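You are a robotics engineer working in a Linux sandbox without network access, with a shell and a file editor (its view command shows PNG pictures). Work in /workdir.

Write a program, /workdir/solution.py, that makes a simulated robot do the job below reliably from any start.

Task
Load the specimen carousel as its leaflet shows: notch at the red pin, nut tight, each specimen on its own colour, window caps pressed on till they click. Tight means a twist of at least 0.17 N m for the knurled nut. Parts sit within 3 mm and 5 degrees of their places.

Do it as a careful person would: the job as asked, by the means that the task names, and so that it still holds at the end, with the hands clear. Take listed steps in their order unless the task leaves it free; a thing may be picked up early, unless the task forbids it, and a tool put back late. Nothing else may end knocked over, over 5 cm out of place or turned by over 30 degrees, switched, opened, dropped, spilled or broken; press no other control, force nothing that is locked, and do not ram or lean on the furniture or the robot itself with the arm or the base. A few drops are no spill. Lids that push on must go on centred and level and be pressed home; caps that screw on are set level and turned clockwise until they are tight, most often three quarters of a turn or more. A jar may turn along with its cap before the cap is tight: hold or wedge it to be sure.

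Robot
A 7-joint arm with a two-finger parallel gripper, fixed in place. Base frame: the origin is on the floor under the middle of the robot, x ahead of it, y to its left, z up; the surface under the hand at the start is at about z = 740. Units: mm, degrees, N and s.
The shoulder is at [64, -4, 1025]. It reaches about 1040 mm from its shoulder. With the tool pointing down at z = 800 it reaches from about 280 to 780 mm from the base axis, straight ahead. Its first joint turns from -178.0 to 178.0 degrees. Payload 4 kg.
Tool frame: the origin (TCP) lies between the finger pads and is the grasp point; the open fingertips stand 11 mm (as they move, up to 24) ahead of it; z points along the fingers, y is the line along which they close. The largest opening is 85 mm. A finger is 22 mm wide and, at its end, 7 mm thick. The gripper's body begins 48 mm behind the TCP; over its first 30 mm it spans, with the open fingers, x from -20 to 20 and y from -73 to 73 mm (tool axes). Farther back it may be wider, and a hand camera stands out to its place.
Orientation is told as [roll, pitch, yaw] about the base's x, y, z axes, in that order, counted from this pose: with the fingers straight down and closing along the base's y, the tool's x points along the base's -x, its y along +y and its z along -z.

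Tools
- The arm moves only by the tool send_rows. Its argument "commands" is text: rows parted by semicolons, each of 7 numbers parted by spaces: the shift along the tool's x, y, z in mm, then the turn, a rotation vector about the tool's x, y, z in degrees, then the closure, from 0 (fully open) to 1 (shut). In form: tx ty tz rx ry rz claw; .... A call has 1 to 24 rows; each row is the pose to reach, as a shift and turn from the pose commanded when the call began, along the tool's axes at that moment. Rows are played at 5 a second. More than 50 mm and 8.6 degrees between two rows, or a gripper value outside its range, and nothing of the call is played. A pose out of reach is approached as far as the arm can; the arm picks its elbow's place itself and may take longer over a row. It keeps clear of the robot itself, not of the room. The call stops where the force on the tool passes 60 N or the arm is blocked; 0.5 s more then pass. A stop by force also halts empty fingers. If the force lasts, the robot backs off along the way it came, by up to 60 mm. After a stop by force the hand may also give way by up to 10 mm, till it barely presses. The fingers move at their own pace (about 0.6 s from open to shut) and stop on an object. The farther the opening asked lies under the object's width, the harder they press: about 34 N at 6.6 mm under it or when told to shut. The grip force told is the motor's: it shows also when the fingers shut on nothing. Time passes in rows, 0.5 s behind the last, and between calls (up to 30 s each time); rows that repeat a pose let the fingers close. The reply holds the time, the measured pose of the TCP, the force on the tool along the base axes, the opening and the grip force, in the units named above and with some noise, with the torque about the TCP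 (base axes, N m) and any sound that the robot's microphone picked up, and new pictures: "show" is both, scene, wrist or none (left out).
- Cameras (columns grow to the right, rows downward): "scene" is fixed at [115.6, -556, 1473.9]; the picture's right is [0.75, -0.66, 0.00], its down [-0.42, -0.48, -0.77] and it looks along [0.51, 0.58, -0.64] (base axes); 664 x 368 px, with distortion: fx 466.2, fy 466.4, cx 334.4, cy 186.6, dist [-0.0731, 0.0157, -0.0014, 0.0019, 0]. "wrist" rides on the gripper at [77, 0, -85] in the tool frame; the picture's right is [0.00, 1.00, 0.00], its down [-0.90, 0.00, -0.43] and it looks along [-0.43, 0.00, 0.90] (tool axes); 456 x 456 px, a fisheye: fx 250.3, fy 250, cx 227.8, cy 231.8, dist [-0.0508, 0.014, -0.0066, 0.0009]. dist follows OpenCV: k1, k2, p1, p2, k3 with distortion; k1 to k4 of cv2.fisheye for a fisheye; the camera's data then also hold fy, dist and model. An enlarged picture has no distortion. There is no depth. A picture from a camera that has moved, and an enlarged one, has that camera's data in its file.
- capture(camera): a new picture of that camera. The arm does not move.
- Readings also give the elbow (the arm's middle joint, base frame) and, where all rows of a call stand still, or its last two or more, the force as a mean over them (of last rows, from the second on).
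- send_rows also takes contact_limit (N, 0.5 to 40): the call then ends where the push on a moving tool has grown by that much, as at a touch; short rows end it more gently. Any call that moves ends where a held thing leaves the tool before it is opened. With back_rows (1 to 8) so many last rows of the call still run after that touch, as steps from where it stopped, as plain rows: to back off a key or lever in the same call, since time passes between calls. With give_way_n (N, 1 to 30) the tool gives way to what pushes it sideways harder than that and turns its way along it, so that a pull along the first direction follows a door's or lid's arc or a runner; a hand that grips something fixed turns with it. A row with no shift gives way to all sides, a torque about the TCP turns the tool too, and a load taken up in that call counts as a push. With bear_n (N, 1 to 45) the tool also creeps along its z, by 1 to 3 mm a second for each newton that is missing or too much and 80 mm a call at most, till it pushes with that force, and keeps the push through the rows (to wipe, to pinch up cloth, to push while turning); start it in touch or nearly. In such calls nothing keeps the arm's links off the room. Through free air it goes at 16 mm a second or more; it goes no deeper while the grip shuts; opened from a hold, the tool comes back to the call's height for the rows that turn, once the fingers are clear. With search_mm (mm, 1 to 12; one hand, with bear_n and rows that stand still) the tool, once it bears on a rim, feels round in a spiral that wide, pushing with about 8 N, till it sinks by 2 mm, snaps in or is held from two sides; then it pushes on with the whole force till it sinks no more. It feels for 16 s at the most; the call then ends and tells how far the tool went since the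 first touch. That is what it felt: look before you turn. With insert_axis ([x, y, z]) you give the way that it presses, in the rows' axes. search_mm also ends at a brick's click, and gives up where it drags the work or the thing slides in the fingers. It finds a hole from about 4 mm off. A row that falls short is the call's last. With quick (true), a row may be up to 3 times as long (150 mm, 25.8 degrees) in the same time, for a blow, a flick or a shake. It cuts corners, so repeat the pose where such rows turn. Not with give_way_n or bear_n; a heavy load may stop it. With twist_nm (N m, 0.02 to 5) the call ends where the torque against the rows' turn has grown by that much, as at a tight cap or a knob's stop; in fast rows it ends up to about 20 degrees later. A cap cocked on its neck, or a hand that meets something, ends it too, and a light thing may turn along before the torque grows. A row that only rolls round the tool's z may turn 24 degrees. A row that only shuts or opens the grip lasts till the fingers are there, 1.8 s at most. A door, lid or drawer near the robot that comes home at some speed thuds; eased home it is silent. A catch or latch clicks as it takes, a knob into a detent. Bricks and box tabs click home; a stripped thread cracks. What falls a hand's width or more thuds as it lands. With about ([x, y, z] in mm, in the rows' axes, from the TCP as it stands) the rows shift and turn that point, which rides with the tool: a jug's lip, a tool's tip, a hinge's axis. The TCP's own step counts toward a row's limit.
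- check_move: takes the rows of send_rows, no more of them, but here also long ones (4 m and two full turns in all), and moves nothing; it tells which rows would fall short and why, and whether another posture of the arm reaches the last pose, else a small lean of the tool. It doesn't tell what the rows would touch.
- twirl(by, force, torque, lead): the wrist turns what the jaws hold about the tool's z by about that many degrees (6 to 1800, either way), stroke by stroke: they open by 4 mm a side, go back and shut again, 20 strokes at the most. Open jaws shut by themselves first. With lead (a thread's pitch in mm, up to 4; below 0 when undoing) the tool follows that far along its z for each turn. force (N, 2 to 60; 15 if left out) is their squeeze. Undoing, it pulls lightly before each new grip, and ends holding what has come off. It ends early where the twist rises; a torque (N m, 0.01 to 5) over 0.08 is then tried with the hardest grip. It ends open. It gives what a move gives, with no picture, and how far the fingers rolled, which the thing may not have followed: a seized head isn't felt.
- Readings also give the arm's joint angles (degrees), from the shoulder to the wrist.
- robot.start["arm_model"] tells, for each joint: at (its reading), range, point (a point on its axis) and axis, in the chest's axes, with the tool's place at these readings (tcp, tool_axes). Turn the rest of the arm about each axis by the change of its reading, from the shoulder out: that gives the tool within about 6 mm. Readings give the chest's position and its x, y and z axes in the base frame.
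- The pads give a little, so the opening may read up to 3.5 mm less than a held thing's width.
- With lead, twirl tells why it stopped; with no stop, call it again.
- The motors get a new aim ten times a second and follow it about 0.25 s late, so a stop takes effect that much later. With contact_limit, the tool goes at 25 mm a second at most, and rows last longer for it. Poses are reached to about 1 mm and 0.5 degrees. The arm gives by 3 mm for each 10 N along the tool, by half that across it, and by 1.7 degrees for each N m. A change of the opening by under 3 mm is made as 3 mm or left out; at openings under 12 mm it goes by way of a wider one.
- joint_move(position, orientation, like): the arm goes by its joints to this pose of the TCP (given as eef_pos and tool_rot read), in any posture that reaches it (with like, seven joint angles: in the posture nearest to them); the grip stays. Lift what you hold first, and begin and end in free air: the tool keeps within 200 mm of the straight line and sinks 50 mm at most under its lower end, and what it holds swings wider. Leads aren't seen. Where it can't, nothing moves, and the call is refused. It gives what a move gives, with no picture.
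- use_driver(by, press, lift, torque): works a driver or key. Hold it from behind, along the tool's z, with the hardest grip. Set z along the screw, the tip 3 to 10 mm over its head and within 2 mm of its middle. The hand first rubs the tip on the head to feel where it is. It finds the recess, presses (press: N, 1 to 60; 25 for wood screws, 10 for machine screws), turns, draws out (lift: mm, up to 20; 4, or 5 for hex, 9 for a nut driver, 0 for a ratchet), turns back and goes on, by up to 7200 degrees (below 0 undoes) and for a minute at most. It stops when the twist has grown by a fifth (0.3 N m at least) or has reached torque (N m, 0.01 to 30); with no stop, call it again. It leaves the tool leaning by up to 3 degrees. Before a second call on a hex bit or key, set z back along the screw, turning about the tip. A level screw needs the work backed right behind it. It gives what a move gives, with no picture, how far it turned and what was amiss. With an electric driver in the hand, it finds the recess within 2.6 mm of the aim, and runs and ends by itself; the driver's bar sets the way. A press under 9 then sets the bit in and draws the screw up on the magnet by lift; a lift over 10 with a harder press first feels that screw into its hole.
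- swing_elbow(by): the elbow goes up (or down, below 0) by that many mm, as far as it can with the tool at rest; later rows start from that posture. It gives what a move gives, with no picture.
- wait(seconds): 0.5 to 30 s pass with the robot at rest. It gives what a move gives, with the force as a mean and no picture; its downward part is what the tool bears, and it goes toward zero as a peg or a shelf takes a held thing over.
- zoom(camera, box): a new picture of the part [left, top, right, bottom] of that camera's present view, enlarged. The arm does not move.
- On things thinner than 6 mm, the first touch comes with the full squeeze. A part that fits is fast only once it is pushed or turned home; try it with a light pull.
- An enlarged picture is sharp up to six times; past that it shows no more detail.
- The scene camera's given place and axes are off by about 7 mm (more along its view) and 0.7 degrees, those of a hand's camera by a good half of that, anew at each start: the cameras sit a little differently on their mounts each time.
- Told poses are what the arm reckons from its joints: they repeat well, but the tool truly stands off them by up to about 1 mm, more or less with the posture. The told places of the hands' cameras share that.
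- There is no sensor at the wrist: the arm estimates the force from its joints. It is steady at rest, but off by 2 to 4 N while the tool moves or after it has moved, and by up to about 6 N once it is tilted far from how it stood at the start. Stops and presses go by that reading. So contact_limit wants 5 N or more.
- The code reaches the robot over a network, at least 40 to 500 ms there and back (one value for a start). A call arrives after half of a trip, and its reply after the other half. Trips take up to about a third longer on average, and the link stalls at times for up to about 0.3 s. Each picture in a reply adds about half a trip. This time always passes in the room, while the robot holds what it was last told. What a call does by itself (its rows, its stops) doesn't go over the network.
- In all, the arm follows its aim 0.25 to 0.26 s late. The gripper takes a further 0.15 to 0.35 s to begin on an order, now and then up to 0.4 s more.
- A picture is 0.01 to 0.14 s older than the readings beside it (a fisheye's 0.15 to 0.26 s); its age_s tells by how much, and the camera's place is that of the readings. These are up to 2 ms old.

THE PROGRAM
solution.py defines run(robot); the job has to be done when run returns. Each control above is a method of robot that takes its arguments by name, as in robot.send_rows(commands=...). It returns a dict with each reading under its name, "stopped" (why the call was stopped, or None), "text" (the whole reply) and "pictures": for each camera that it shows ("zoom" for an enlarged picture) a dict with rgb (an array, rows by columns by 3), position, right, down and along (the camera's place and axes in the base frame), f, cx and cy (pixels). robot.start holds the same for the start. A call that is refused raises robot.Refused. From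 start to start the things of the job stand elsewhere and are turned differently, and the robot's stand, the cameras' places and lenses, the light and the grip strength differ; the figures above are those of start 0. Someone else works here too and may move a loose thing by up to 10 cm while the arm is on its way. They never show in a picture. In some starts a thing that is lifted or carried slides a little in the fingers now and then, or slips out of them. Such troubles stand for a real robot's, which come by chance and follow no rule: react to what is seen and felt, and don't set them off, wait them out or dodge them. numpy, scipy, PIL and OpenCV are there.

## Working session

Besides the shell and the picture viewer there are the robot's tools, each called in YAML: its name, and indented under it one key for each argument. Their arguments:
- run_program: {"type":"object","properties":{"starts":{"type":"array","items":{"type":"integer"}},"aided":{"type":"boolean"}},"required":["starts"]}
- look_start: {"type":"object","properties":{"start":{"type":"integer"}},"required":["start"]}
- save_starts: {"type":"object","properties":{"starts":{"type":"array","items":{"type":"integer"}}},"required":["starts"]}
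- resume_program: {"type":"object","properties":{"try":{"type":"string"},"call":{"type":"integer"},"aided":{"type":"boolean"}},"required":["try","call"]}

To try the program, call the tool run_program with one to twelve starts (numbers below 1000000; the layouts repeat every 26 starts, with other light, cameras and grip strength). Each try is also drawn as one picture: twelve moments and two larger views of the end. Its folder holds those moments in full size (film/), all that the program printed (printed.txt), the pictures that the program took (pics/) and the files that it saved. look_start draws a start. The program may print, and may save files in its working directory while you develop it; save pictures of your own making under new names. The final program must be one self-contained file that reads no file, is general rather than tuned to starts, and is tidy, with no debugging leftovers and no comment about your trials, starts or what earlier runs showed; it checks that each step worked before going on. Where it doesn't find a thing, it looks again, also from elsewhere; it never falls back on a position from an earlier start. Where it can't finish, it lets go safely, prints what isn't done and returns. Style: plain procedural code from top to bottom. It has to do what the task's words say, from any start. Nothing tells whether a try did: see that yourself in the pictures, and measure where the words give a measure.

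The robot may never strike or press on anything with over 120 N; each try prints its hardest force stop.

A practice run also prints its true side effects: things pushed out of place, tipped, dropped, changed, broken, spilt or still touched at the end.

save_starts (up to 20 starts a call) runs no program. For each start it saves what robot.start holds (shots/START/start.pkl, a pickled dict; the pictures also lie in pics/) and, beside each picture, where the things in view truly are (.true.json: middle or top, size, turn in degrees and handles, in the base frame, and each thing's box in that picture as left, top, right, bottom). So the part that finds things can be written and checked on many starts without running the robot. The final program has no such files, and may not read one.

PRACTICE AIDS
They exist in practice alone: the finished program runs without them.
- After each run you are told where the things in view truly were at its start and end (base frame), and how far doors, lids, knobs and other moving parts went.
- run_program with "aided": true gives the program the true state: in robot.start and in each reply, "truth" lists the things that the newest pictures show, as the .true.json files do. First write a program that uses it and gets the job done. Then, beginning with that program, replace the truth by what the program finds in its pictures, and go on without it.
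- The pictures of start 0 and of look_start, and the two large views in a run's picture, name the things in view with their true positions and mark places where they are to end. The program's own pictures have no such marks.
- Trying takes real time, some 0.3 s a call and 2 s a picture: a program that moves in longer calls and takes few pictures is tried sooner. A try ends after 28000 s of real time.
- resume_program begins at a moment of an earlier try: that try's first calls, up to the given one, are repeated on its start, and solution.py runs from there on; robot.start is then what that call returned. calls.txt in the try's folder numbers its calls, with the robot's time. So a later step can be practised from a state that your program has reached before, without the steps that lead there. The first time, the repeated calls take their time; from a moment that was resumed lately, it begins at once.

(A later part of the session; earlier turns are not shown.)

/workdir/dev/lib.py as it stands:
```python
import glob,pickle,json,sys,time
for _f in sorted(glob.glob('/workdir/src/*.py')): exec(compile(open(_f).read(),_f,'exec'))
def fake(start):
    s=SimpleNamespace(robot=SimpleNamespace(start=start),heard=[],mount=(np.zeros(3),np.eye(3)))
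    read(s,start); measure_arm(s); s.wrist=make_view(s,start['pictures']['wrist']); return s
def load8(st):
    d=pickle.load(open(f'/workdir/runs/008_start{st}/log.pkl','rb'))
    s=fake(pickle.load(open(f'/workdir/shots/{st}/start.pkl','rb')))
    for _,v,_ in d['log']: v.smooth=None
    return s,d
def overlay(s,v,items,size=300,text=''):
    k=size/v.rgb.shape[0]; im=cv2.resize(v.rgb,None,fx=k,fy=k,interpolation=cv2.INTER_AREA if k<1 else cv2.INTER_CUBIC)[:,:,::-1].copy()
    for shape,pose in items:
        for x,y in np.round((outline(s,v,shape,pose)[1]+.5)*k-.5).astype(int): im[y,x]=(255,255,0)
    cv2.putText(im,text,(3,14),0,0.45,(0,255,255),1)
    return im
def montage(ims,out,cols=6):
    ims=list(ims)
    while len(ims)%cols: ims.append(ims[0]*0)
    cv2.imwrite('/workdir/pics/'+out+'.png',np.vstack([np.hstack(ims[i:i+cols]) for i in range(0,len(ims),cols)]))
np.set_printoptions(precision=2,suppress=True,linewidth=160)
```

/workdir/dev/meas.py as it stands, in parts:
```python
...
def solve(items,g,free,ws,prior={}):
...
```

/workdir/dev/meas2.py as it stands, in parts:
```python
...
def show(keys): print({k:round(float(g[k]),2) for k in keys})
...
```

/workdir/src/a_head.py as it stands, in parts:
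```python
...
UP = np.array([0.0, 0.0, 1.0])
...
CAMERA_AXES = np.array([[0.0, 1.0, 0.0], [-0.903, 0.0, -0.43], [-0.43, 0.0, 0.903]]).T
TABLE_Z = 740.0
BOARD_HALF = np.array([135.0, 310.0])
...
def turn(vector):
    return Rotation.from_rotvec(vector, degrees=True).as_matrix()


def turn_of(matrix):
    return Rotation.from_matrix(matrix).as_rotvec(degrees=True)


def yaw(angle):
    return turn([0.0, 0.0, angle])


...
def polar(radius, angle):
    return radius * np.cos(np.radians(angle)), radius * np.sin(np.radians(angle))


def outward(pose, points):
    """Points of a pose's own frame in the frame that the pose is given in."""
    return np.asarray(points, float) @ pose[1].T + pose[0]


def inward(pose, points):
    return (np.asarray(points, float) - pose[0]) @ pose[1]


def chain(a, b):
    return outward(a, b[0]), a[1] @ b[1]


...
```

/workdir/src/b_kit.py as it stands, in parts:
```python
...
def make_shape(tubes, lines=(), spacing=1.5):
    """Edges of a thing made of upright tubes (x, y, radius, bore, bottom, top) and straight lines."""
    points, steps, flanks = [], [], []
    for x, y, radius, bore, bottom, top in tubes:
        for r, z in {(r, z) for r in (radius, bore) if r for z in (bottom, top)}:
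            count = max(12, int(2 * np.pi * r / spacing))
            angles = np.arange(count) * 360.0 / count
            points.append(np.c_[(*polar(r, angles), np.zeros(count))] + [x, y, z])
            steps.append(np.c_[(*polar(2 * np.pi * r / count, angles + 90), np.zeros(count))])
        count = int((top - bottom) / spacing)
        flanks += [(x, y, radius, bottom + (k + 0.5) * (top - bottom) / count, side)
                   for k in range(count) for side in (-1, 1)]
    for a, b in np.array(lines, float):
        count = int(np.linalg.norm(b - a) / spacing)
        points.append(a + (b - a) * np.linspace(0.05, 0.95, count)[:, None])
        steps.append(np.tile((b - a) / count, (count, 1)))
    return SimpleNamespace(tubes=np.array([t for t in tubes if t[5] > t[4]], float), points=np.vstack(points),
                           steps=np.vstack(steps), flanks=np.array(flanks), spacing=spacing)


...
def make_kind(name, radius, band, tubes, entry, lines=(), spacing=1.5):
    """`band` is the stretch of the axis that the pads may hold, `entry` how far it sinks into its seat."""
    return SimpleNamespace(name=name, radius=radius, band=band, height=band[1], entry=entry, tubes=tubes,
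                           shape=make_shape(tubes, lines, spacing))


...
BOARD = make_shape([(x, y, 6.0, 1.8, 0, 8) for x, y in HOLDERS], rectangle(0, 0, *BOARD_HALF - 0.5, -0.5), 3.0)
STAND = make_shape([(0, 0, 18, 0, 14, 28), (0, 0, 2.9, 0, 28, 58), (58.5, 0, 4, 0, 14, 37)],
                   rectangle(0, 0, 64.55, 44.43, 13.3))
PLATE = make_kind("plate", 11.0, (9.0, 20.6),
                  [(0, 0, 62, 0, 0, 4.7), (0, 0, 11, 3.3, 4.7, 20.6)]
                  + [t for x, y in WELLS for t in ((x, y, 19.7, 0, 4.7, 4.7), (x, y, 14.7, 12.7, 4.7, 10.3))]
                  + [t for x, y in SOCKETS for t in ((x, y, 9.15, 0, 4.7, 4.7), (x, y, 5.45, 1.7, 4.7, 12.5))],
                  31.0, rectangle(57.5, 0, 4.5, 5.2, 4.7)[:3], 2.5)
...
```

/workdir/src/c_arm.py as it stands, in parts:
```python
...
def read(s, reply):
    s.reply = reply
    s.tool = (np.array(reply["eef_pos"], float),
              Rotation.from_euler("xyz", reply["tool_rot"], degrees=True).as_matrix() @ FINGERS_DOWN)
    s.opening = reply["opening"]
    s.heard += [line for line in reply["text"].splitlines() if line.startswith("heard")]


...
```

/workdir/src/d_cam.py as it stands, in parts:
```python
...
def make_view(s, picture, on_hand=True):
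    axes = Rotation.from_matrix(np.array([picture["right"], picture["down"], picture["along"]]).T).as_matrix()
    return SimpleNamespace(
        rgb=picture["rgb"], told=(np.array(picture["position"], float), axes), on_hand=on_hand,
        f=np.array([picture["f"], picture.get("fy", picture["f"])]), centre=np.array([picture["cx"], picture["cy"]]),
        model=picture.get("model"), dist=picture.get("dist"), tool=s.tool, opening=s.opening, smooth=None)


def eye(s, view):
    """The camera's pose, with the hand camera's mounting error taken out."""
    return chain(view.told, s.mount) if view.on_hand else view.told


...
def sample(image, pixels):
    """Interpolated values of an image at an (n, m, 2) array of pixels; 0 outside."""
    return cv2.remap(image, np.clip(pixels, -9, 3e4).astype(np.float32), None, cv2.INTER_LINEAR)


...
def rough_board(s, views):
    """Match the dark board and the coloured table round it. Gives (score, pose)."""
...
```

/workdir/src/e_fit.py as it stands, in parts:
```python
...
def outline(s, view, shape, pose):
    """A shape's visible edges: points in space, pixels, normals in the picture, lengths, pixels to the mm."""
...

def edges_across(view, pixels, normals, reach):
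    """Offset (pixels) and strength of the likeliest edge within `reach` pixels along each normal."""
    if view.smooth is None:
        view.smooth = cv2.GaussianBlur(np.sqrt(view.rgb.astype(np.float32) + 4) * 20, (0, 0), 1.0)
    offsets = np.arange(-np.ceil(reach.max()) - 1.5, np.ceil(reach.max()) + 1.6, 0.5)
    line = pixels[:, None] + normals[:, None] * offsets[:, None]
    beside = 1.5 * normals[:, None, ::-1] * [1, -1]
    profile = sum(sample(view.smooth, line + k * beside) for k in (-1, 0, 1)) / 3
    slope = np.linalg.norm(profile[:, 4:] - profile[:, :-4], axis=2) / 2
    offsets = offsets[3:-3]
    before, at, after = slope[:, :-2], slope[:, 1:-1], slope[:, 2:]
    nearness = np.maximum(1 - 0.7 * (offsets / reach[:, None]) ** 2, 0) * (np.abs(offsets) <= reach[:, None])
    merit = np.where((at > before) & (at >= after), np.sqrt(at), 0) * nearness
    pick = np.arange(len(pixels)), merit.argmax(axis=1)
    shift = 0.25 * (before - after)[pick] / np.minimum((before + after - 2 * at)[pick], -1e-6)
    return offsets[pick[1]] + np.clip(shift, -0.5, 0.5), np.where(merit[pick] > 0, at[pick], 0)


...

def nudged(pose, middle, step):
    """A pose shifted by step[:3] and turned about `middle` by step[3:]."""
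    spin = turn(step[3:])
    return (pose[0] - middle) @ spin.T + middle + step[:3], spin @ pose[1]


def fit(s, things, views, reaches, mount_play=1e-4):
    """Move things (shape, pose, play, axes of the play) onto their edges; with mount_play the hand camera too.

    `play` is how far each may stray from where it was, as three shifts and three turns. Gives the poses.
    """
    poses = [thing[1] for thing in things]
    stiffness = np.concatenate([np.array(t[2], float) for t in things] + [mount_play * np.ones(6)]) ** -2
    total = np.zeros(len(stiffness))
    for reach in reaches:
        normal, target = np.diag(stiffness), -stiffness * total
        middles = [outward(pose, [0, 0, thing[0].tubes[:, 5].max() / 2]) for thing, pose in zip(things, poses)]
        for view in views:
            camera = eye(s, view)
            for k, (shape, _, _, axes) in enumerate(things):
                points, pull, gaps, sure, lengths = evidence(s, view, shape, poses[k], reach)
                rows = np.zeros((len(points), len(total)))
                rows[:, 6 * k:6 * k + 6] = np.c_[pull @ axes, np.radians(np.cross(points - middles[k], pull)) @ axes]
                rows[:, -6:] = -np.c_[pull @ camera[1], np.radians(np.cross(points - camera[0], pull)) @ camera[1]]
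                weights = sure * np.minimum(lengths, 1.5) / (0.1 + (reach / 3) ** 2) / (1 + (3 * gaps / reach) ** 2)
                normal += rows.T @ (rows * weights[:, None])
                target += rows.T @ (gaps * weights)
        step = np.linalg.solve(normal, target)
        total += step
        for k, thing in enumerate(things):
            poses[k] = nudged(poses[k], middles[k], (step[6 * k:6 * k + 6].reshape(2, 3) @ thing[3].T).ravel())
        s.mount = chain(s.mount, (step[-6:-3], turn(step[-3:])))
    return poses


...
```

```bash
cd /workdir; python - <<'E'
p='src/e_fit.py'; t=open(p).read()
a=t.index('def edges_across'); b=t.index('def nudged')
t=t[:a]+'''def smoothed(view):
    """The picture with its dark tones stretched and its grain taken out."""
    if view.smooth is None:
        view.smooth = cv2.GaussianBlur(np.sqrt(view.rgb.astype(np.float32) + 4) * 20, (0, 0), 1.0)
    return view.smooth


def edge_maps(view):
    """For each of 12 directions, where a picture at a third of its size has an edge that faces that way."""
    if view.maps is None:
        small = cv2.resize(smoothed(view), None, fx=1 / 3, fy=1 / 3, interpolation=cv2.INTER_AREA)
        slope = (cv2.Scharr(small, -1, 1, 0) + 1j * cv2.Scharr(small, -1, 0, 1)) / 32
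        tensor = (slope ** 2).sum(axis=2)
        size = np.abs(tensor)
        strength = size / (size + 25.0)
        maps = [strength * np.maximum(np.cos(np.angle(tensor) - k * np.pi / 6), 0) ** 3 for k in range(12)]
        view.maps = np.array([np.pad(cv2.GaussianBlur(cv2.dilate(m, None) + m, (0, 0), 0.8) / 2, 60) for m in maps],
                             np.float32)
    return view.maps


def best_shift(view, pixels, normals, lengths, span):
    """Slide an outline over the picture by up to `span` pixels. Gives the best score and its shift."""
    half = int(min(span / 3 + 1, 59))
    windows = np.lib.stride_tricks.sliding_window_view(edge_maps(view), (2 * half + 1,) * 2, axis=(1, 2))
    facing = np.round(np.arctan2(normals[:, 1], normals[:, 0]) * 12 / np.pi).astype(int) % 12
    column, row = (np.round((pixels - 1) / 3).astype(int) + 60 - half).T
    scores = np.tensordot(lengths.astype(np.float32), windows[facing, row, column], 1)
    i, j = np.unravel_index(scores.argmax(), scores.shape)
    return scores[i, j] - 0.4 * lengths.sum(), 3.0 * (np.array([j, i]) - half)


def edges_across(view, pixels, normals, reach):
    """Offset (pixels) and strength of the likeliest edge within `reach` pixels along each normal."""
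    offsets = np.arange(-np.ceil(reach.max()) - 1.5, np.ceil(reach.max()) + 1.6, 0.5)
    line = pixels[:, None] + normals[:, None] * offsets[:, None]
    beside = 1.5 * normals[:, None, ::-1] * [1, -1]
    profile = sum(sample(smoothed(view), line + k * beside) for k in (-1, 0, 1)) / 3
    slope = np.linalg.norm(profile[:, 4:] - profile[:, :-4], axis=2) / 2
    offsets = offsets[3:-3]
    before, at, after = slope[:, :-2], slope[:, 1:-1], slope[:, 2:]
    nearness = np.maximum(1 - 0.7 * (offsets / reach[:, None]) ** 2, 0) * (np.abs(offsets) <= reach[:, None])
    merit = np.where((at > before) & (at >= after), np.sqrt(at), 0) * nearness
    pick = np.arange(len(pixels)), merit.argmax(axis=1)
    shift = 0.25 * (before - after)[pick] / np.minimum((before + after - 2 * at)[pick], -1e-6)
    return offsets[pick[1]] + np.clip(shift, -0.5, 0.5), np.where(merit[pick] > 0, at[pick], 0)


def evidence(s, view, shape, pose, reach, whole=False):
    """Edge points, their pull in space, how far off the picture has them (mm), how sure that is, their lengths.

    Each point looks for its own edge within `reach`, or the `whole` outline slides that far.
    """
    points, pixels, normals, lengths, scale = outline(s, view, shape, pose)
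    if not len(points):
        return points, points, lengths, lengths, lengths
    camera = eye(s, view)
    local = inward(camera, points)
    pull = np.c_[normals, -(normals * local[:, :2]).sum(axis=1) / local[:, 2]] @ camera[1].T
    if whole:
        shift = best_shift(view, pixels, normals, lengths, reach * scale.mean())[1]
        return points, pull, normals @ shift / scale, np.full(len(points), 0.1), lengths
    offsets, strength = edges_across(view, pixels, normals, np.maximum(reach * scale, 1.5))
    sure = np.clip(strength / 3.0 - 0.5, 0, 1) / (1 + (3 * offsets / np.maximum(reach * scale, 1.5)) ** 2)
    return points, pull, offsets / scale, sure / (0.1 + (reach / 3) ** 2), lengths


'''+t[b:]
a=t.index('def fit(')
t=t[:a]+'''def fit(s, things, views, reaches, span=0.0, calibrate=False):
    """Move things, each (shape, pose, play, axes), onto their edges in the views. Gives the poses.

    `play` is how far a thing may stray, as shifts along and turns about the axes. With `span` the outlines
    first slide as a whole. With `calibrate` the hand camera's mounting is fitted along with them.
    """
    poses = [thing[1] for thing in things]
    stiffness = np.concatenate([t[2] for t in things] + [MOUNT_PLAY * (1.0 if calibrate else 1e-5)]) ** -2.0
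    total = np.zeros(len(stiffness))
    total[-6:] = calibrate * np.r_[s.mount[0], turn_of(s.mount[1])]
    for reach, whole in [(span, True)] * bool(span) + [(reach, False) for reach in reaches]:
        normal, target = np.diag(stiffness), -stiffness * total
        middles = [outward(pose, [0, 0, thing[0].tubes[:, 5].max() / 2]) for thing, pose in zip(things, poses)]
        for view in views:
            camera = eye(s, view)
            for k, (shape, _, _, axes) in enumerate(things):
                points, pull, gaps, sure, lengths = evidence(s, view, shape, poses[k], reach, whole)
                rows = np.zeros((len(points), len(total)))
                rows[:, 6 * k:6 * k + 6] = np.c_[pull @ axes, np.radians(np.cross(points - middles[k], pull)) @ axes]
                rows[:, -6:] = -np.c_[pull @ camera[1], np.radians(np.cross(points - camera[0], pull)) @ camera[1]]
                weights = sure * np.minimum(lengths, 1.5)
                normal += rows.T @ (rows * weights[:, None])
                target += rows.T @ (gaps * weights)
        step = np.linalg.solve(normal, target)
        total += step
        for k, thing in enumerate(things):
            poses[k] = nudged(poses[k], middles[k], (step[6 * k:6 * k + 6].reshape(2, 3) @ thing[3].T).ravel())
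        s.mount = chain(s.mount, (step[-6:-3], turn(step[-3:])))
    return poses


def match(s, shape, pose, views, slack=0.6):
    """Length (mm) of the shape's edges that the pictures confirm, and its share of all that should show."""
    found = expected = 0.0
    for view in views:
        _, pixels, normals, lengths, scale = outline(s, view, shape, pose)
        if len(pixels):
            reach = np.maximum(slack * scale, 1.5)
            offsets, strength = edges_across(view, pixels, normals, reach)
            found += (lengths * np.clip(strength / 3.0 - 0.5, 0, 1) * (1 - 0.5 * (offsets / reach) ** 2)).sum()
            expected += lengths.sum()
    return found, found / max(expected, 1.0)


'''
open(p,'w').write(t)
E
sed -i 's/smooth=None)/smooth=None, maps=None)/' src/d_cam.py
sed -i 's/^TABLE_Z = 740.0/MOUNT_PLAY = np.array([3.0, 3.0, 4.0, 0.5, 0.5, 0.5])\nTABLE_Z = 740.0/' src/a_head.py
sed -i 's/v.smooth=None/v.smooth=v.maps=None/' dev/lib.py
cat > dev/t_cal.py <<'E'
exec(open('/workdir/dev/lib.py').read())
I3=np.eye(3)
out={}
for st in (0,1,3,5,6,7,9,12):
    s,d=load8(st); t0=time.time()
    sv=[v for t,v,_ in d['log'] if t=='survey']; tv=[v for t,v,_ in d['log'] if t=='stand']
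    pv=[v for t,v,x in d['log'] if t=='part' and x['name']=='carousel plate']
    sc,b=rough_board(s,sv); tb=d['true_board']
    e=lambda b:np.r_[inward(tb,b[0]),turn_of(tb[1].T@b[1])[2]]
    r0=e(b); t1=time.time()
    flat=[9,9,.01,.002,.002,2]
    b,=fit(s,[(BOARD,b,flat,I3)],sv,[14,14,10,8,6,4,3,2],calibrate=True); r1=e(b)
    stand,=fit(s,[(STAND,b,flat,I3)],tv,[],span=25,calibrate=True)
    stand,=fit(s,[(STAND,stand,flat,I3)],tv,[3,2,1.5,1],span=6,calibrate=True)
    b=(stand[0],b[1])
    b,=fit(s,[(BOARD,b,flat,I3)],sv,[8,6,4,3])
    b,stand=fit(s,[(BOARD,b,flat,I3),(STAND,stand,flat,I3)],sv+tv,[3,2,1.5,1,1,.7],calibrate=True)
    print(st,r1,e(b),e(stand),'|',s.mount[0],turn_of(s.mount[1]),np.array([match(s,BOARD,b,sv,1.5)[1],match(s,STAND,stand,tv)[1],t1-t0,time.time()-t1]))
    out[st]=(s.mount,b,stand)
    if st==1: montage([overlay(s,v,[(BOARD,b),(STAND,stand)],456) for v in sv[3:]+tv],'m',3)
pickle.dump(out,open('/workdir/dev/cal.pkl','wb'))
E
python dev/t_cal.py
```

```text
0 [ 1.74  2.18  0.   -0.04] [-2.9  -2.23 -0.    0.06] [-0.42  0.72  0.   -0.67] | [-3.06  1.41  8.76] [-0.47  1.08  0.66] [0.62 0.36 0.69 0.44]
1 [-0.92 -0.69  0.   -0.08] [-0.8  -1.09  0.   -0.03] [-0.7  -0.07 -0.01 -0.81] | [ 1.35 -0.85 -7.54] [-0.25 -1.11  0.77] [0.65 0.59 0.68 0.43]
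3 [ 9.05  2.32  0.   -0.19] [ 0.44 -0.55  0.   -0.15] [-0.05 -0.12 -0.   -1.27] | [-1.85  1.93 -3.78] [-0.13 -0.24  1.33] [0.59 0.87 0.67 0.44]
5 [ 9.02  3.87 -0.   -0.  ] [ 0.96 -1.24 -0.01 -0.01] [ 0.73 -1.21 -0.   -0.43] | [ 4.87  0.   -1.02] [ 0.02 -0.28  0.36] [0.75 0.85 0.7  0.43]
6 [-5.94  0.8   0.   -0.05] [-0.7   1.12  0.    0.06] [ 0.03  0.67 -0.01 -0.46] | [-2.87 -4.07 -1.4 ] [-0.26  0.19  0.72] [0.64 0.78 0.7  0.4 ]
7 [-6.64  7.65 -0.   -0.01] [-1.3   0.18  0.    0.09] [-0.35 -0.85 -0.01 -0.83] | [ 2.71 -2.71 -1.35] [-0.42 -0.27  0.83] [0.66 0.6  0.7  0.41]
9 [-3.25  5.24  0.   -0.03] [-0.5   0.88 -0.01  0.02] [-0.2   0.02 -0.   -0.06] | [0.55 0.3  4.6 ] [-0.38 -0.52  0.43] [0.71 0.68 0.66 0.42]
12 [ 4.78 -8.92 -0.   -0.06] [ 0.29 -0.39 -0.   -0.07] [-0.32 -0.56  0.01 -0.15] | [-5.69  0.77 -0.3 ] [-0.03  0.09 -0.13] [0.87 0.86 0.68 0.41]
```

```bash
cd /workdir; python - <<'E'
p='src/e_fit.py'; t=open(p).read()
a=t.index('def fit('); b=t.index('def match(')
t=t[:a]+'''def fit_together(s, things, reaches, span=0.0, axes=np.eye(3), calibrate=False):
    """Move things, each (shape, pose, views, play), onto their edges in the views. Gives the poses.

    `play` is how far a thing may stray, as shifts along and turns about the axes. With `span` the outlines
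    first slide as a whole. With `calibrate` the hand camera's mounting is fitted along with them.
    """
    poses = [thing[1] for thing in things]
    plays = [thing[3] for thing in things] + [MOUNT_PLAY * calibrate]
    stiffness = np.maximum(np.concatenate(plays), 1e-4) ** -2.0
    total = np.zeros(len(stiffness))
    total[-6:] = calibrate * np.r_[s.mount[0], turn_of(s.mount[1])]
    for reach, whole in [(span, True)] * bool(span) + [(reach, False) for reach in reaches]:
        normal, target, middles = np.diag(stiffness), -stiffness * total, []
        for k, (shape, _, views, _) in enumerate(things):
            middles.append(outward(poses[k], shape.tubes[:, 5].max() / 2 * UP))
            for view in views:
                camera = eye(s, view)
                points, pull, gaps, sure, lengths = evidence(s, view, shape, poses[k], reach, whole)
                rows = np.zeros((len(points), len(total)))
                rows[:, 6 * k:6 * k + 6] = np.c_[pull @ axes, np.radians(np.cross(points - middles[k], pull)) @ axes]
                rows[:, -6:] = -np.c_[pull @ camera[1], np.radians(np.cross(points - camera[0], pull)) @ camera[1]]
                weights = sure * np.minimum(lengths, 1.5)
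                normal += rows.T @ (rows * weights[:, None])
                target += rows.T @ (gaps * weights)
        step = np.linalg.solve(normal, target)
        total += step
        poses = [nudged(pose, middle, own.reshape(2, 3) @ axes.T)
                 for pose, middle, own in zip(poses, middles, step.reshape(-1, 6))]
        s.mount = chain(s.mount, (step[-6:-3], turn(step[-3:])))
    return poses


def fit(s, shape, pose, views, play, reaches=(2.0, 1.5, 1.0, 0.7, 0.7), **options):
    return fit_together(s, [(shape, pose, views, play)], reaches, **options)[0]


'''+t[b:]
t=t.replace('''shifted by step[:3] and turned about `middle` by step[3:]."""
    spin = turn(step[3:])
    return (pose[0] - middle) @ spin.T + middle + step[:3], spin @ pose[1]''','''shifted by step[0] and turned about `middle` by step[1]."""
    spin = turn(step[1])
    return (pose[0] - middle) @ spin.T + middle + step[0], spin @ pose[1]''')
open(p,'w').write(t)
E
cat > dev/t_cal.py <<'E'
exec(open('/workdir/dev/lib.py').read())
out={}
for st in (0,1,3,5,6,7,9,12):
    s,d=load8(st); t0=time.time()
    sv=[v for t,v,_ in d['log'] if t=='survey']; tv=[v for t,v,_ in d['log'] if t=='stand']
    pv=[v for t,v,x in d['log'] if t=='part' and x['name']=='carousel plate']
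    sc,b=rough_board(s,sv); tb=d['true_board']; tp=chain(tb,([52,215,0],yaw(25)))
    e=lambda b,tb=tb:np.r_[inward(tb,b[0])[:2],turn_of(tb[1].T@b[1])[2]]
    r0=e(b); t1=time.time()
    flat=[20,20,0,0,0,3]
    b,=fit_together(s,[(BOARD,b,sv,flat)],[14,14,10,8,6,4,3,2],calibrate=True); r1=e(b)
    stand=b; pl=chain(b,([52,215,0],yaw(25)))
    for span,reaches in((25,[]),(8,[3,2,2,1.5,1,1,.7,.7])):
        b,stand,pl=fit_together(s,[(BOARD,b,sv,flat),(STAND,stand,tv,flat),(PLATE.shape,pl,pv,flat)],reaches,span,calibrate=True)
    print(st,e(b),e(stand),e(pl,tp),'|',s.mount[0],turn_of(s.mount[1]),np.array([match(s,BOARD,b,sv,1.5)[1],match(s,STAND,stand,tv)[1],match(s,PLATE.shape,pl,pv)[1],time.time()-t1]))
    out[st]=(s.mount,b,stand,pl)
    if st==0: montage([overlay(s,v,[(BOARD,b),(STAND,stand),(PLATE.shape,pl)],456) for v in sv[:4]+pv+tv],'m',4)
pickle.dump(out,open('/workdir/dev/cal.pkl','wb'))
E
python dev/t_cal.py
```

```text
0 [-9.38 -3.42 -0.02] [-0.66  1.38 -0.16] [-0.4  -1.61 -0.26] | [-3.2  -3.52 11.45] [-1.99  1.13  0.31] [0.68 0.36 0.32 0.4 ]
1 [-5.97 -0.08 -0.11] [-2.81  1.21 -0.43] [ 0.32 -0.73 -0.24] | [-1.43 -4.69 -0.54] [-1.25 -0.4   0.54] [0.72 0.45 0.37 0.38]
3 [ 0.77 -1.02 -0.2 ] [-0.01 -0.14 -0.16] [-0.05 -0.26 -0.15] | [-2.43  2.19 -4.07] [-0.09 -0.09  0.26] [0.88 0.86 0.91 0.34]
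5 [ 1.39 -0.98 -0.01] [ 0.71 -1.22  0.1 ] [ 0.14 -0.83 -0.02] | [ 5.55  0.19 -1.23] [ 0.07 -0.47 -0.13] [0.93 0.84 0.9  0.37]
6 [-7.1  -0.37 -0.01] [-1.03  0.72  0.03] [1.31 0.19 0.1 ] | [ -3.73 -11.23   1.85] [-2.2   0.39  0.27] [0.56 0.55 0.6  0.36]
7 [-7.81 -1.01 -0.  ] [-1.07 -0.91 -0.11] [ 0.53 -1.42 -0.16] | [  1.9  -10.51   1.44] [-2.52 -0.1   0.24] [0.68 0.55 0.48 0.36]
9 [-7.5  -2.27 -0.08] [-1.33  0.04 -0.29] [ 0.93 -1.36 -0.31] | [-1.41 -7.2   8.45] [-2.38 -0.02  0.79] [0.6  0.56 0.5  0.39]
12 [ 0.47  0.57 -0.07] [-0.29 -0.58 -0.05] [-0.46 -0.29 -0.03] | [-4.72  1.   -0.19] [ 0.03 -0.19 -0.24] [0.87 0.87 0.89 0.36]
```

View /workdir/pics/m.png

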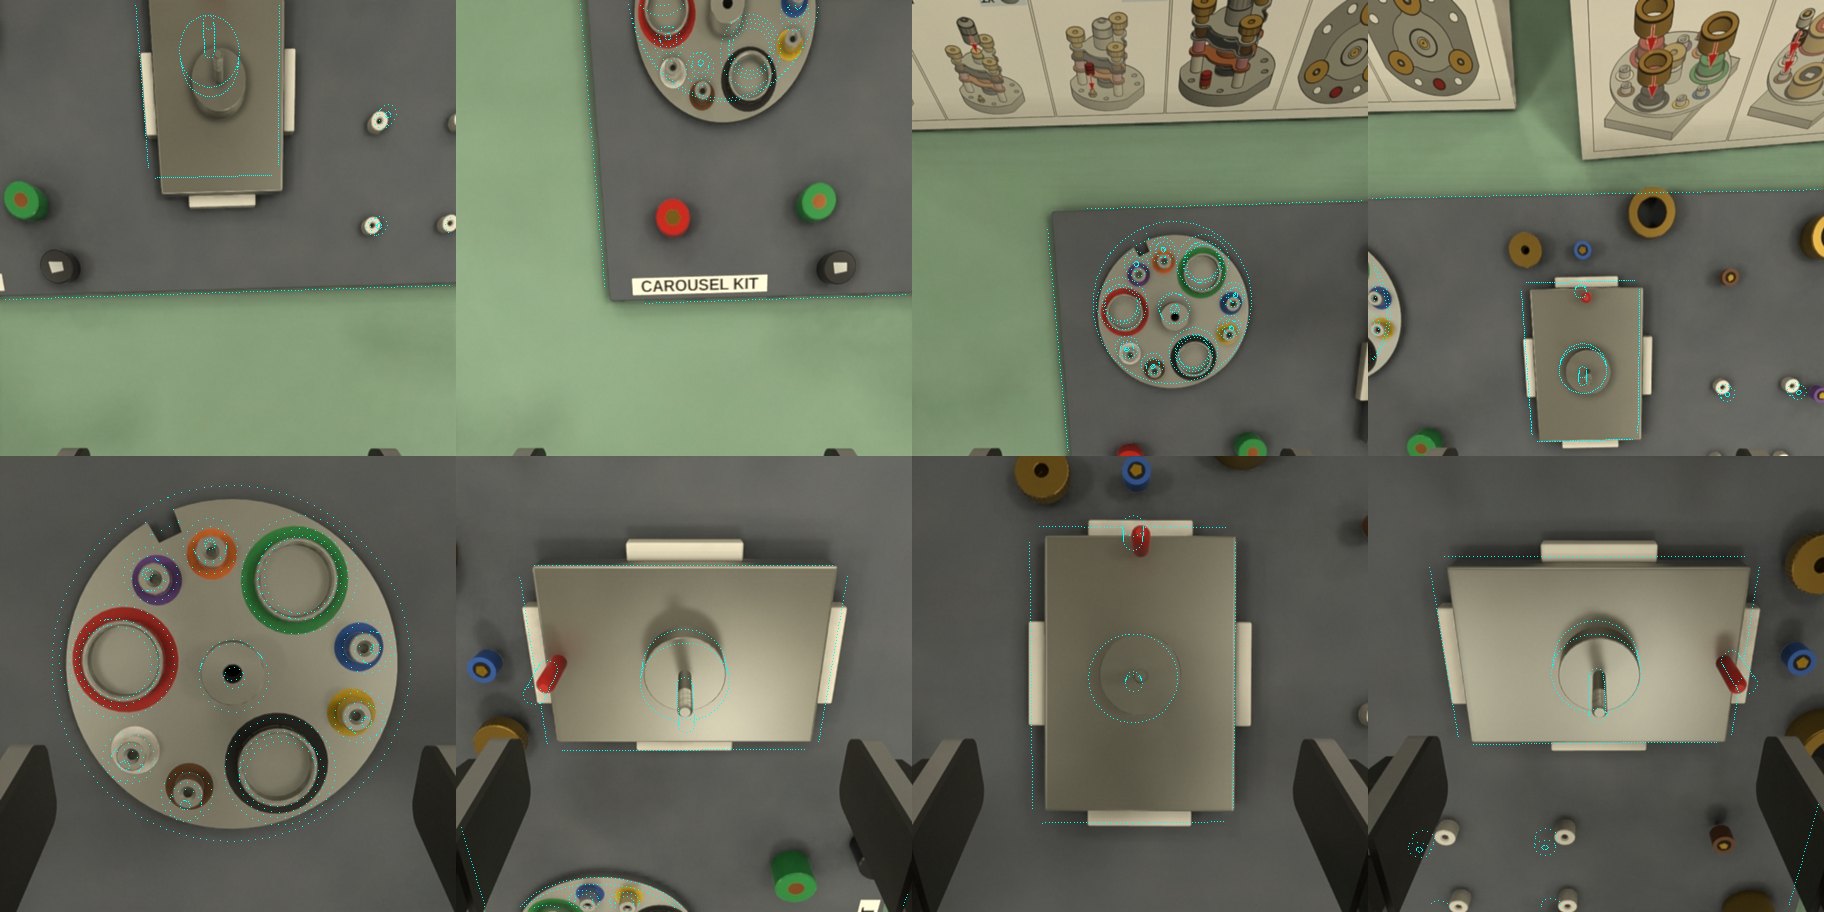

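```bash
cd /workdir; python - <<'E'
p='src/e_fit.py'; t=open(p).read()
t=t.replace('''        shift = best_shift(view, pixels, normals, lengths, reach * scale.mean())[1]
        return points, pull, normals @ shift / scale, np.full(len(points), 0.1), lengths
''','''        shift = best_shift(view, pixels, normals, lengths, reach * scale.mean())[1] / scale.mean()
        own = fit(s, shape, (pose[0] + camera[1][:, :2] @ shift, pose[1]), [view], [6, 6, 6, 0, 0, 0],
                  np.array([12, 9, 6]) / scale.mean())
        return points, pull, pull @ (own[0] - pose[0]), np.full(len(points), 1.0), lengths
''')
open(p,'w').write(t)
E
cat > dev/t_cal.py <<'E'
exec(open('/workdir/dev/lib.py').read())
out={}
for st in (0,1,3,5,6,7,9,12):
    s,d=load8(st); t0=time.time()
    sv=[v for t,v,_ in d['log'] if t=='survey']; tv=[v for t,v,_ in d['log'] if t=='stand']
    pv=[v for t,v,x in d['log'] if t=='part' and x['name']=='carousel plate']
    sc,b=rough_board(s,sv); tb=d['true_board']; tp=chain(tb,([52,215,0],yaw(25)))
    e=lambda b,tb=tb:np.r_[inward(tb,b[0])[:2],turn_of(tb[1].T@b[1])[2]]
    r0=e(b); t1=time.time()
    flat=[20,20,0,0,0,3]
    b=fit(s,BOARD,b,sv,flat,[14,14,10,8,6,4]); r1=e(b)
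    stand=b; pl=chain(b,([52,215,0],yaw(25)))
    stand,pl=fit_together(s,[(STAND,stand,tv,[20,20,0,0,0,.3]),(PLATE.shape,pl,pv,[20,20,0,0,0,.3])],[2,1.5,1],25,calibrate=True)
    b=fit(s,BOARD,(stand[0],b[1]),sv,flat,[6,4,3])
    b,stand,pl=fit_together(s,[(BOARD,b,sv,flat),(STAND,stand,tv,flat),(PLATE.shape,pl,pv,flat)],[3,2,2,1.5,1.5,1,1,1],calibrate=True)
    print(st,e(b),e(stand),e(pl,tp),'|',s.mount[0],turn_of(s.mount[1]),np.array([match(s,BOARD,b,sv,1.5)[1],match(s,STAND,stand,tv)[1],match(s,PLATE.shape,pl,pv)[1],time.time()-t1]))
    out[st]=(s.mount,b,stand,pl)
    if st==0: montage([overlay(s,v,[(BOARD,b),(STAND,stand),(PLATE.shape,pl)],456) for v in sv[:4]+pv+tv],'m',4)
pickle.dump(out,open('/workdir/dev/cal.pkl','wb'))
E
python dev/t_cal.py
```

```text
0 [ 0.28 -1.16 -0.04] [-0.22 -0.82  0.01] [-0.67 -0.7   0.02] | [-1.7   2.79 -3.46] [-0.41  0.44 -0.1 ] [0.83 0.85 0.89 0.44]
1 [ 1.22 -0.4  -0.08] [ 0.32 -0.26 -0.08] [-0.2  -0.06 -0.03] | [ -2.14   0.53 -11.1 ] [ 0.06 -0.25  0.46] [0.83 0.86 0.91 0.42]
3 [ 1.02 -0.96 -0.2 ] [ 0.01 -0.13 -0.16] [-0.06 -0.25 -0.15] | [-2.37  2.59 -4.08] [ 0.02 -0.11  0.27] [0.88 0.86 0.91 0.42]
5 [ 1.6  -1.01 -0.01] [ 0.74 -1.21  0.1 ] [ 0.14 -0.82 -0.02] | [ 5.54  0.46 -1.22] [ 0.15 -0.47 -0.14] [0.93 0.83 0.9  0.43]
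6 [ 1.46  1.23 -0.04] [0.2  0.64 0.05] [0.08 0.35 0.03] | [-2.35 -1.37 -2.83] [0.42 0.04 0.23] [0.77 0.83 0.89 0.41]
7 [ 1.93 -0.64 -0.09] [ 0.64 -0.94  0.04] [-0.07 -1.28  0.04] | [ 2.68  0.59 -4.96] [ 0.38 -0.24  0.17] [0.86 0.84 0.89 0.44]
9 [ 1.7  -0.54 -0.04] [ 0.47 -0.03 -0.05] [ 0.29  0.23 -0.04] | [0.57 3.2  2.56] [ 0.37 -0.53  0.39] [0.87 0.84 0.9  0.44]
12 [ 0.49  0.47 -0.07] [-0.28 -0.59 -0.06] [-0.44 -0.29 -0.03] | [-4.82  1.   -0.19] [ 0.04 -0.17 -0.23] [0.87 0.87 0.89 0.43]
```

```bash
cd /workdir; sed -i 's/MOUNT_PLAY = np.array(\[3.0, 3.0, 4.0,/MOUNT_PLAY = np.array([3.0, 3.0, 6.0,/' src/a_head.py
python - <<'E'
p='dev/t_cal.py'; t=open(p).read()
a=t.index("    b=fit(s,BOARD,(stand"); b=t.index("    print(st")
t=t[:a]+'''    stand,pl=fit_together(s,[(STAND,stand,tv+sv,flat),(PLATE.shape,pl,pv+sv,flat)],[3,2,2,1.5,1.5,1,1,1],calibrate=True)
    b=fit(s,BOARD,(stand[0],b[1]),sv,flat,[6,4,3,2,1.5])
'''+t[b:]
open(p,'w').write(t)
E
python dev/t_cal.py
cat > dev/t_dims.py <<'E'
exec(open('/workdir/dev/lib.py').read())
cal=pickle.load(open('/workdir/dev/cal.pkl','rb'))
K={'polished mount':MOUNT,'knurled nut':NUT,'tall stub':STUB,'window cap':CAP,'carousel plate':PLATE}
from collections import defaultdict
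res=defaultdict(list); ims=[]; zs=defaultdict(list)
for st in cal:
    s,d=load8(st); s.mount=cal[st][0]
    for tag,v,t in d['log']:
        if tag=='stand': shape,pose,name=STAND,cal[st][2],'stand'
        elif tag=='part' and t['name'] in K and t['tilt']<1:
            k=K[t['name']]; shape=k.shape; name=k.name
            pose=(np.array([*t['centre'][:2],t['foot_top_z'][0]]),yaw(t['yaw']+90))
            pose=fit(s,shape,pose,[v],[5,5,0,0,0,1*(k is PLATE)],span=5)
            m=match(s,shape,pose,[v])[1]
            if m<.5: print(st,name,'bad',m); continue
            p2=fit(s,shape,pose,[v],[5,5,5,0,0,0]); zs[name].append([*(pose[0][:2]-t['centre'][:2]),p2[0][2]-pose[0][2],m])
        else: continue
        P,pull,gaps,sure,L=evidence(s,v,shape,pose,1.0)
        loc=inward(pose,P); pl=pull@pose[1]
        for q,g,gap,su in zip(loc,pl,gaps,sure):
            for (x,y,r,b,z0,z1) in (k.tubes if tag=='part' else shape.tubes):
                rr=np.hypot(q[0]-x,q[1]-y)
                for rad in (r,b):
                    if rad and abs(rr-rad)<1e-3 and z0-1e-3<=q[2]<=z1+1e-3:
                        z=round(q[2],1) if min(abs(q[2]-z0),abs(q[2]-z1))<1e-3 else -1
                        res[name,rad,z].append([g[:2]@(q[:2]-[x,y])/rr,g[2],gap,su])
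for key in sorted(res):
    a=np.array(res[key]); w=np.sqrt(a[:,3]); x=np.linalg.solve((a[:,:2]*w[:,None]).T@(a[:,:2]*w[:,None])+np.eye(2)*20,(a[:,:2]*w[:,None]).T@(a[:,2]*w))
    print(key,len(a),'dr,dz',x,'sure',(a[:,3].mean()*.211).round(2),'mad',np.median(np.abs(a[:,2]-a[:,:2]@x)).round(2))
for n,a in zs.items(): print(n,np.mean(a,0),np.std(a,0),np.min(a,0)[3])
E
python dev/t_dims.py
```

```text
0 [ 0.53 -1.11 -0.05] [-0.19 -0.79  0.04] [-0.72 -0.73  0.04] | [-1.76  3.2  -3.47] [-0.3   0.46 -0.12] [0.82 0.84 0.89 0.54]
1 [ 0.87 -0.28 -0.1 ] [ 0.21 -0.26  0.06] [-0.1  -0.1   0.06] | [ -2.21  -0.26 -11.44] [-0.14 -0.23  0.38] [0.82 0.84 0.9  0.54]
3 [ 0.56 -1.04 -0.15] [-0.03 -0.07 -0.64] [-0.06 -0.47 -0.64] | [-1.11  1.75 -4.11] [-0.19 -0.42  0.69] [0.75 0.85 0.91 0.5 ]
5 [ 1.12 -1.66 -0.01] [ 0.68 -1.21  0.06] [ 0.25 -0.89  0.04] | [ 4.58 -0.24 -1.24] [-0.04 -0.2  -0.1 ] [0.92 0.84 0.89 0.55]
6 [ 0.8   0.75 -0.06] [0.14 0.65 0.07] [0.14 0.32 0.05] | [-2.97 -2.3  -2.75] [0.16 0.21 0.21] [0.77 0.83 0.89 0.52]
7 [ 1.42 -1.09 -0.09] [ 0.6  -0.96 -0.08] [ 0.04 -1.29 -0.1 ] | [ 2.4  -0.23 -4.95] [ 0.17 -0.16  0.31] [0.86 0.84 0.89 0.52]
9 [ 1.09 -0.13 -0.05] [0.42 0.03 0.01] [0.36 0.08 0.02] | [0.8  2.2  2.55] [ 0.1  -0.6   0.31] [0.87 0.83 0.9  0.7 ]
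12 [ 0.28 -0.31 -0.07] [-0.33 -0.56 -0.07] [-0.44 -0.3  -0.02] | [-5.79  0.76 -0.09] [-0.03  0.12 -0.19] [0.87 0.86 0.89 0.51]
1 stub bad 0.0
9 stub bad 0.10146393548422174
('cap', 10.5, np.float64(19.0)) 839 dr,dz [0.04 1.15] sure 0.54 mad 0.21
('cap', 10.5, np.float64(20.0)) 903 dr,dz [0.07 0.26] sure 0.65 mad 0.22
('cap', 14.7, np.float64(-0.0)) 74 dr,dz [0.42 0.21] sure 0.12 mad 0.42
('cap', 16.5, -1) 504 dr,dz [0.12 0.  ] sure 0.62 mad 0.07
('cap', 16.5, np.float64(0.0)) 344 dr,dz [ 0.08 -0.3 ] sure 0.67 mad 0.15
('cap', 16.5, np.float64(19.0)) 3652 dr,dz [0.23 0.8 ] sure 0.57 mad 0.13
('cap', 16.5, np.float64(20.0)) 1449 dr,dz [0.25 0.5 ] sure 0.47 mad 0.14
('mount', 12.5, -1) 528 dr,dz [-0.1 -0. ] sure 0.82 mad 0.05
('mount', 12.5, np.float64(0.0)) 565 dr,dz [-0.18  0.63] sure 0.47 mad 0.14
('mount', 12.5, np.float64(18.0)) 1144 dr,dz [-0.1  -0.31] sure 0.8 mad 0.03
('nut', 3, np.float64(0.0)) 23 dr,dz [0.3  0.03] sure 0.29 mad 0.3
('nut', 3, np.float64(6.0)) 140 dr,dz [0.02 0.18] sure 0.73 mad 0.1
('nut', 3, np.float64(16.0)) 96 dr,dz [ 0.21 -0.1 ] sure 0.57 mad 0.17
('nut', 12, -1) 96 dr,dz [0.11 0.  ] sure 0.65 mad 0.2
('nut', 12, np.float64(6.0)) 170 dr,dz [0.02 0.09] sure 0.76 mad 0.13
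('nut', 12, np.float64(16.0)) 400 dr,dz [ 0.16 -0.1 ] sure 0.66 mad 0.16
('plate', 1.7, np.float64(4.7)) 164 dr,dz [ 0.05 -0.08] sure 0.27 mad 0.77
('plate', 1.7, np.float64(12.5)) 576 dr,dz [ 0.03 -0.45] sure 0.66 mad 0.09
('plate', 3.3, np.float64(4.7)) 35 dr,dz [-0.14 -0.04] sure 0.37 mad 0.43
('plate', 3.3, np.float64(20.6)) 96 dr,dz [-0.06 -0.12] sure 0.89 mad 0.06
('plate', 5.45, -1) 288 dr,dz [-0.07  0.  ] sure 0.7 mad 0.14
('plate', 5.45, np.float64(4.7)) 336 dr,dz [ 0.02 -0.27] sure 0.55 mad 0.25
('plate', 5.45, np.float64(12.5)) 624 dr,dz [-0.06  0.16] sure 0.77 mad 0.13
('plate', 9.15, np.float64(4.7)) 1028 dr,dz [-0.01  0.13] sure 0.93 mad 0.06
('plate', 11, -1) 96 dr,dz [-0.09 -0.  ] sure 0.34 mad 0.45
('plate', 11, np.float64(4.7)) 91 dr,dz [0.04 0.11] sure 0.73 mad 0.12
('plate', 11, np.float64(20.6)) 216 dr,dz [-0.01  0.12] sure 0.5 mad 0.24
('plate', 12.7, np.float64(4.7)) 458 dr,dz [-0.09  0.17] sure 0.79 mad 0.07
('plate', 12.7, np.float64(10.3)) 744 dr,dz [0.02 0.11] sure 0.68 mad 0.15
('plate', 14.7, -1) 96 dr,dz [0.05 0.  ] sure 0.91 mad 0.06
('plate', 14.7, np.float64(4.7)) 388 dr,dz [-0.06 -0.35] sure 0.56 mad 0.28
('plate', 14.7, np.float64(10.3)) 864 dr,dz [ 0.05 -0.19] sure 0.92 mad 0.05
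('plate', 19.7, np.float64(4.7)) 1176 dr,dz [-0.02  0.08] sure 0.95 mad 0.05
('plate', 62, -1) 4 dr,dz [ 0. -0.] sure 0.95 mad 0.07
('plate', 62, np.float64(0.0)) 82 dr,dz [-0.17  0.11] sure 0.54 mad 0.22
('plate', 62, np.float64(4.7)) 1240 dr,dz [-0.01 -0.03] sure 0.95 mad 0.04
('stand', np.float64(2.9), -1) 960 dr,dz [0.01 0.  ] sure 0.7 mad 0.12
('stand', np.float64(2.9), np.float64(28.0)) 154 dr,dz [-0.08  0.06] sure 0.68 mad 0.11
('stand', np.float64(2.9), np.float64(58.0)) 288 dr,dz [0.07 0.07] sure 0.64 mad 0.14
('stand', np.float64(4.0), -1) 720 dr,dz [-0.16 -0.  ] sure 0.67 mad 0.13
('stand', np.float64(4.0), np.float64(14.0)) 228 dr,dz [-0.17  0.02] sure 0.64 mad 0.13
('stand', np.float64(4.0), np.float64(37.0)) 384 dr,dz [-0.09 -0.28] sure 0.43 mad 0.29
('stand', np.float64(18.0), -1) 314 dr,dz [0.14 0.  ] sure 0.63 mad 0.14
('stand', np.float64(18.0), np.float64(14.0)) 574 dr,dz [-0.06  0.11] sure 0.71 mad 0.12
('stand', np.float64(18.0), np.float64(28.0)) 1728 dr,dz [0.01 0.34] sure 0.46 mad 0.26
('stub', 4.2, np.float64(18.0)) 1144 dr,dz [-0.1  -0.09] sure 0.91 mad 0.02
('stub', 6.35, -1) 968 dr,dz [0.04 0.  ] sure 0.91 mad 0.05
('stub', 6.35, np.float64(7.0)) 912 dr,dz [-0.05  1.07] sure 0.54 mad 0.09
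('stub', 6.35, np.float64(18.0)) 1716 dr,dz [ 0.1 -0.1] sure 0.91 mad 0.02
mount [ 0.33 -0.32 -2.38  0.87] [0.56 0.55 0.48 0.04] 0.8059027209678165
plate [-0.04 -0.4  -0.03  0.9 ] [0.31 0.51 0.13 0.01] 0.8872985799626727
nut [ 0.1  -0.33  3.16  0.86] [0.51 0.54 2.76 0.08] 0.7042674488297084
stub [-0.1  -0.35 -0.32  0.93] [0.52 0.56 0.57 0.02] 0.8843369522262238
cap [ 0.42 -0.38  4.21  0.73] [0.46 0.5  0.95 0.05] 0.6648013093686262
```

```bash
cd /workdir; python - <<'E'
p='dev/t_cal.py'; t=open(p).read()
a=t.index("    stand,pl=fit_together(s,[(STAND,stand,tv+sv"); b=t.index("    print(st")
t=t[:a]+'''    b=fit(s,BOARD,(stand[0],b[1]),sv,flat,[6,4,3])
    b,stand,pl=fit_together(s,[(BOARD,b,sv,flat),(STAND,stand,tv,flat),(PLATE.shape,pl,pv,flat)],[3,2,2,1.5,1.5,1,1,1],calibrate=True)
'''+t[b:]
open(p,'w').write(t)
p='src/b_kit.py'; t=open(p).read()
a=t.index("    points, steps, flanks = [], [], []"); b=t.index("        count = int((top - bottom)")
t=t[:a]+'''    points, steps, flanks = [], [], []
    rims = [(x, y, r, z) for x, y, radius, bore, bottom, top in tubes for r in (radius, bore) for z in {bottom, top}]
    for x, y, r, z in [rim for rim in rims if rim[2] and rims.count(rim) == 1]:
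        count = max(12, int(2 * np.pi * r / spacing))
        angles = np.arange(count) * 360.0 / count
        points.append(np.c_[(*polar(r, angles), np.zeros(count))] + [x, y, z])
        steps.append(np.c_[(*polar(2 * np.pi * r / count, angles + 90), np.zeros(count))])
    for x, y, radius, _, bottom, top in tubes:
'''+t[b:]
a=t.index("NUT = ")
t=t[:a]+'''NUT = make_kind("nut", 12.0, (6.0, 16.0), [(0, 0, 7, 3.1, 0, 6), (0, 0, 12.1, 3.1, 6, 15.9)], 10.0)
MOUNT = make_kind("mount", 12.5, (0.0, 18.0), [(0, 0, 12.4, 0, 0.4, 17.7)], 5.5)
CAP = make_kind("cap", 16.6, (0.0, 20.0), [(0, 0, 16.7, 14.9, 0, 20.2), (0, 0, 14.9, 10.55, 19.8, 20.2)], 18.0)
STUB = make_kind("stub", 6.35, (7.5, 18.0),
                 [(0, 0, 1.55, 0, 0.3, 7.7), (0, 0, 6.42, 0, 7.7, 17.9), (0, 0, 4.1, 0, 17.9, 17.9)], 7.0, spacing=1.0)


'''
open(p,'w').write(t)
E
python dev/t_cal.py >/dev/null; python dev/t_dims.py | grep -v "plate'\|stand'"
```

```text
1 stub bad 0.0
9 stub bad 0.10254267877340695
('cap', 10.55, np.float64(19.8)) 901 dr,dz [0.05 0.15] sure 0.9 mad 0.05
('cap', 10.55, np.float64(20.2)) 924 dr,dz [ 0.05 -0.16] sure 0.92 mad 0.04
('cap', 14.9, -1) 1214 dr,dz [0.01 0.  ] sure 0.01 mad 0.22
('cap', 14.9, np.float64(0.0)) 183 dr,dz [0.38 0.27] sure 0.1 mad 0.24
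('cap', 14.9, np.float64(19.8)) 1214 dr,dz [0.01 0.  ] sure 0.01 mad 0.22
('cap', 16.7, -1) 542 dr,dz [0.2 0. ] sure 0.51 mad 0.1
('cap', 16.7, np.float64(-0.0)) 324 dr,dz [0.14 0.06] sure 0.7 mad 0.12
('cap', 16.7, np.float64(20.2)) 1449 dr,dz [0.2  0.04] sure 0.64 mad 0.11
('mount', 12.4, -1) 484 dr,dz [-0.  0.] sure 0.87 mad 0.07
('mount', 12.4, np.float64(0.4)) 554 dr,dz [-0.04  0.4 ] sure 0.77 mad 0.07
('mount', 12.4, np.float64(17.7)) 1122 dr,dz [-0.01 -0.15] sure 0.93 mad 0.03
('nut', 3.1, np.float64(-0.0)) 23 dr,dz [0.24 0.02] sure 0.49 mad 0.12
('nut', 3.1, np.float64(15.9)) 96 dr,dz [ 0.18 -0.14] sure 0.67 mad 0.11
('nut', 12.1, -1) 96 dr,dz [0.09 0.  ] sure 0.63 mad 0.2
('nut', 12.1, np.float64(6.0)) 169 dr,dz [0.02 0.17] sure 0.76 mad 0.13
('nut', 12.1, np.float64(15.9)) 400 dr,dz [ 0.12 -0.11] sure 0.68 mad 0.2
('stub', 4.1, np.float64(17.9)) 1100 dr,dz [-0.   -0.09] sure 0.99 mad 0.02
('stub', 6.42, -1) 880 dr,dz [-0.01  0.  ] sure 0.93 mad 0.05
('stub', 6.42, np.float64(7.7)) 934 dr,dz [-0.05  0.61] sure 0.72 mad 0.05
('stub', 6.42, np.float64(17.9)) 1760 dr,dz [ 0.03 -0.1 ] sure 0.97 mad 0.02
mount [ 0.13 -0.3  -0.74  0.96] [0.49 0.48 0.37 0.03] 0.9066820094058206
plate [-0.08 -0.37 -0.11  0.9 ] [0.29 0.52 0.09 0.01] 0.8862112929509297
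nut [-0.1  -0.38  2.12  0.91] [0.47 0.59 2.6  0.04] 0.847037049732618
stub [-0.27 -0.32 -0.67  0.98] [0.51 0.58 0.52 0.01] 0.955523575727498
cap [ 0.03 -0.38  1.87  0.68] [0.48 0.46 0.49 0.02] 0.6350566042874817
```

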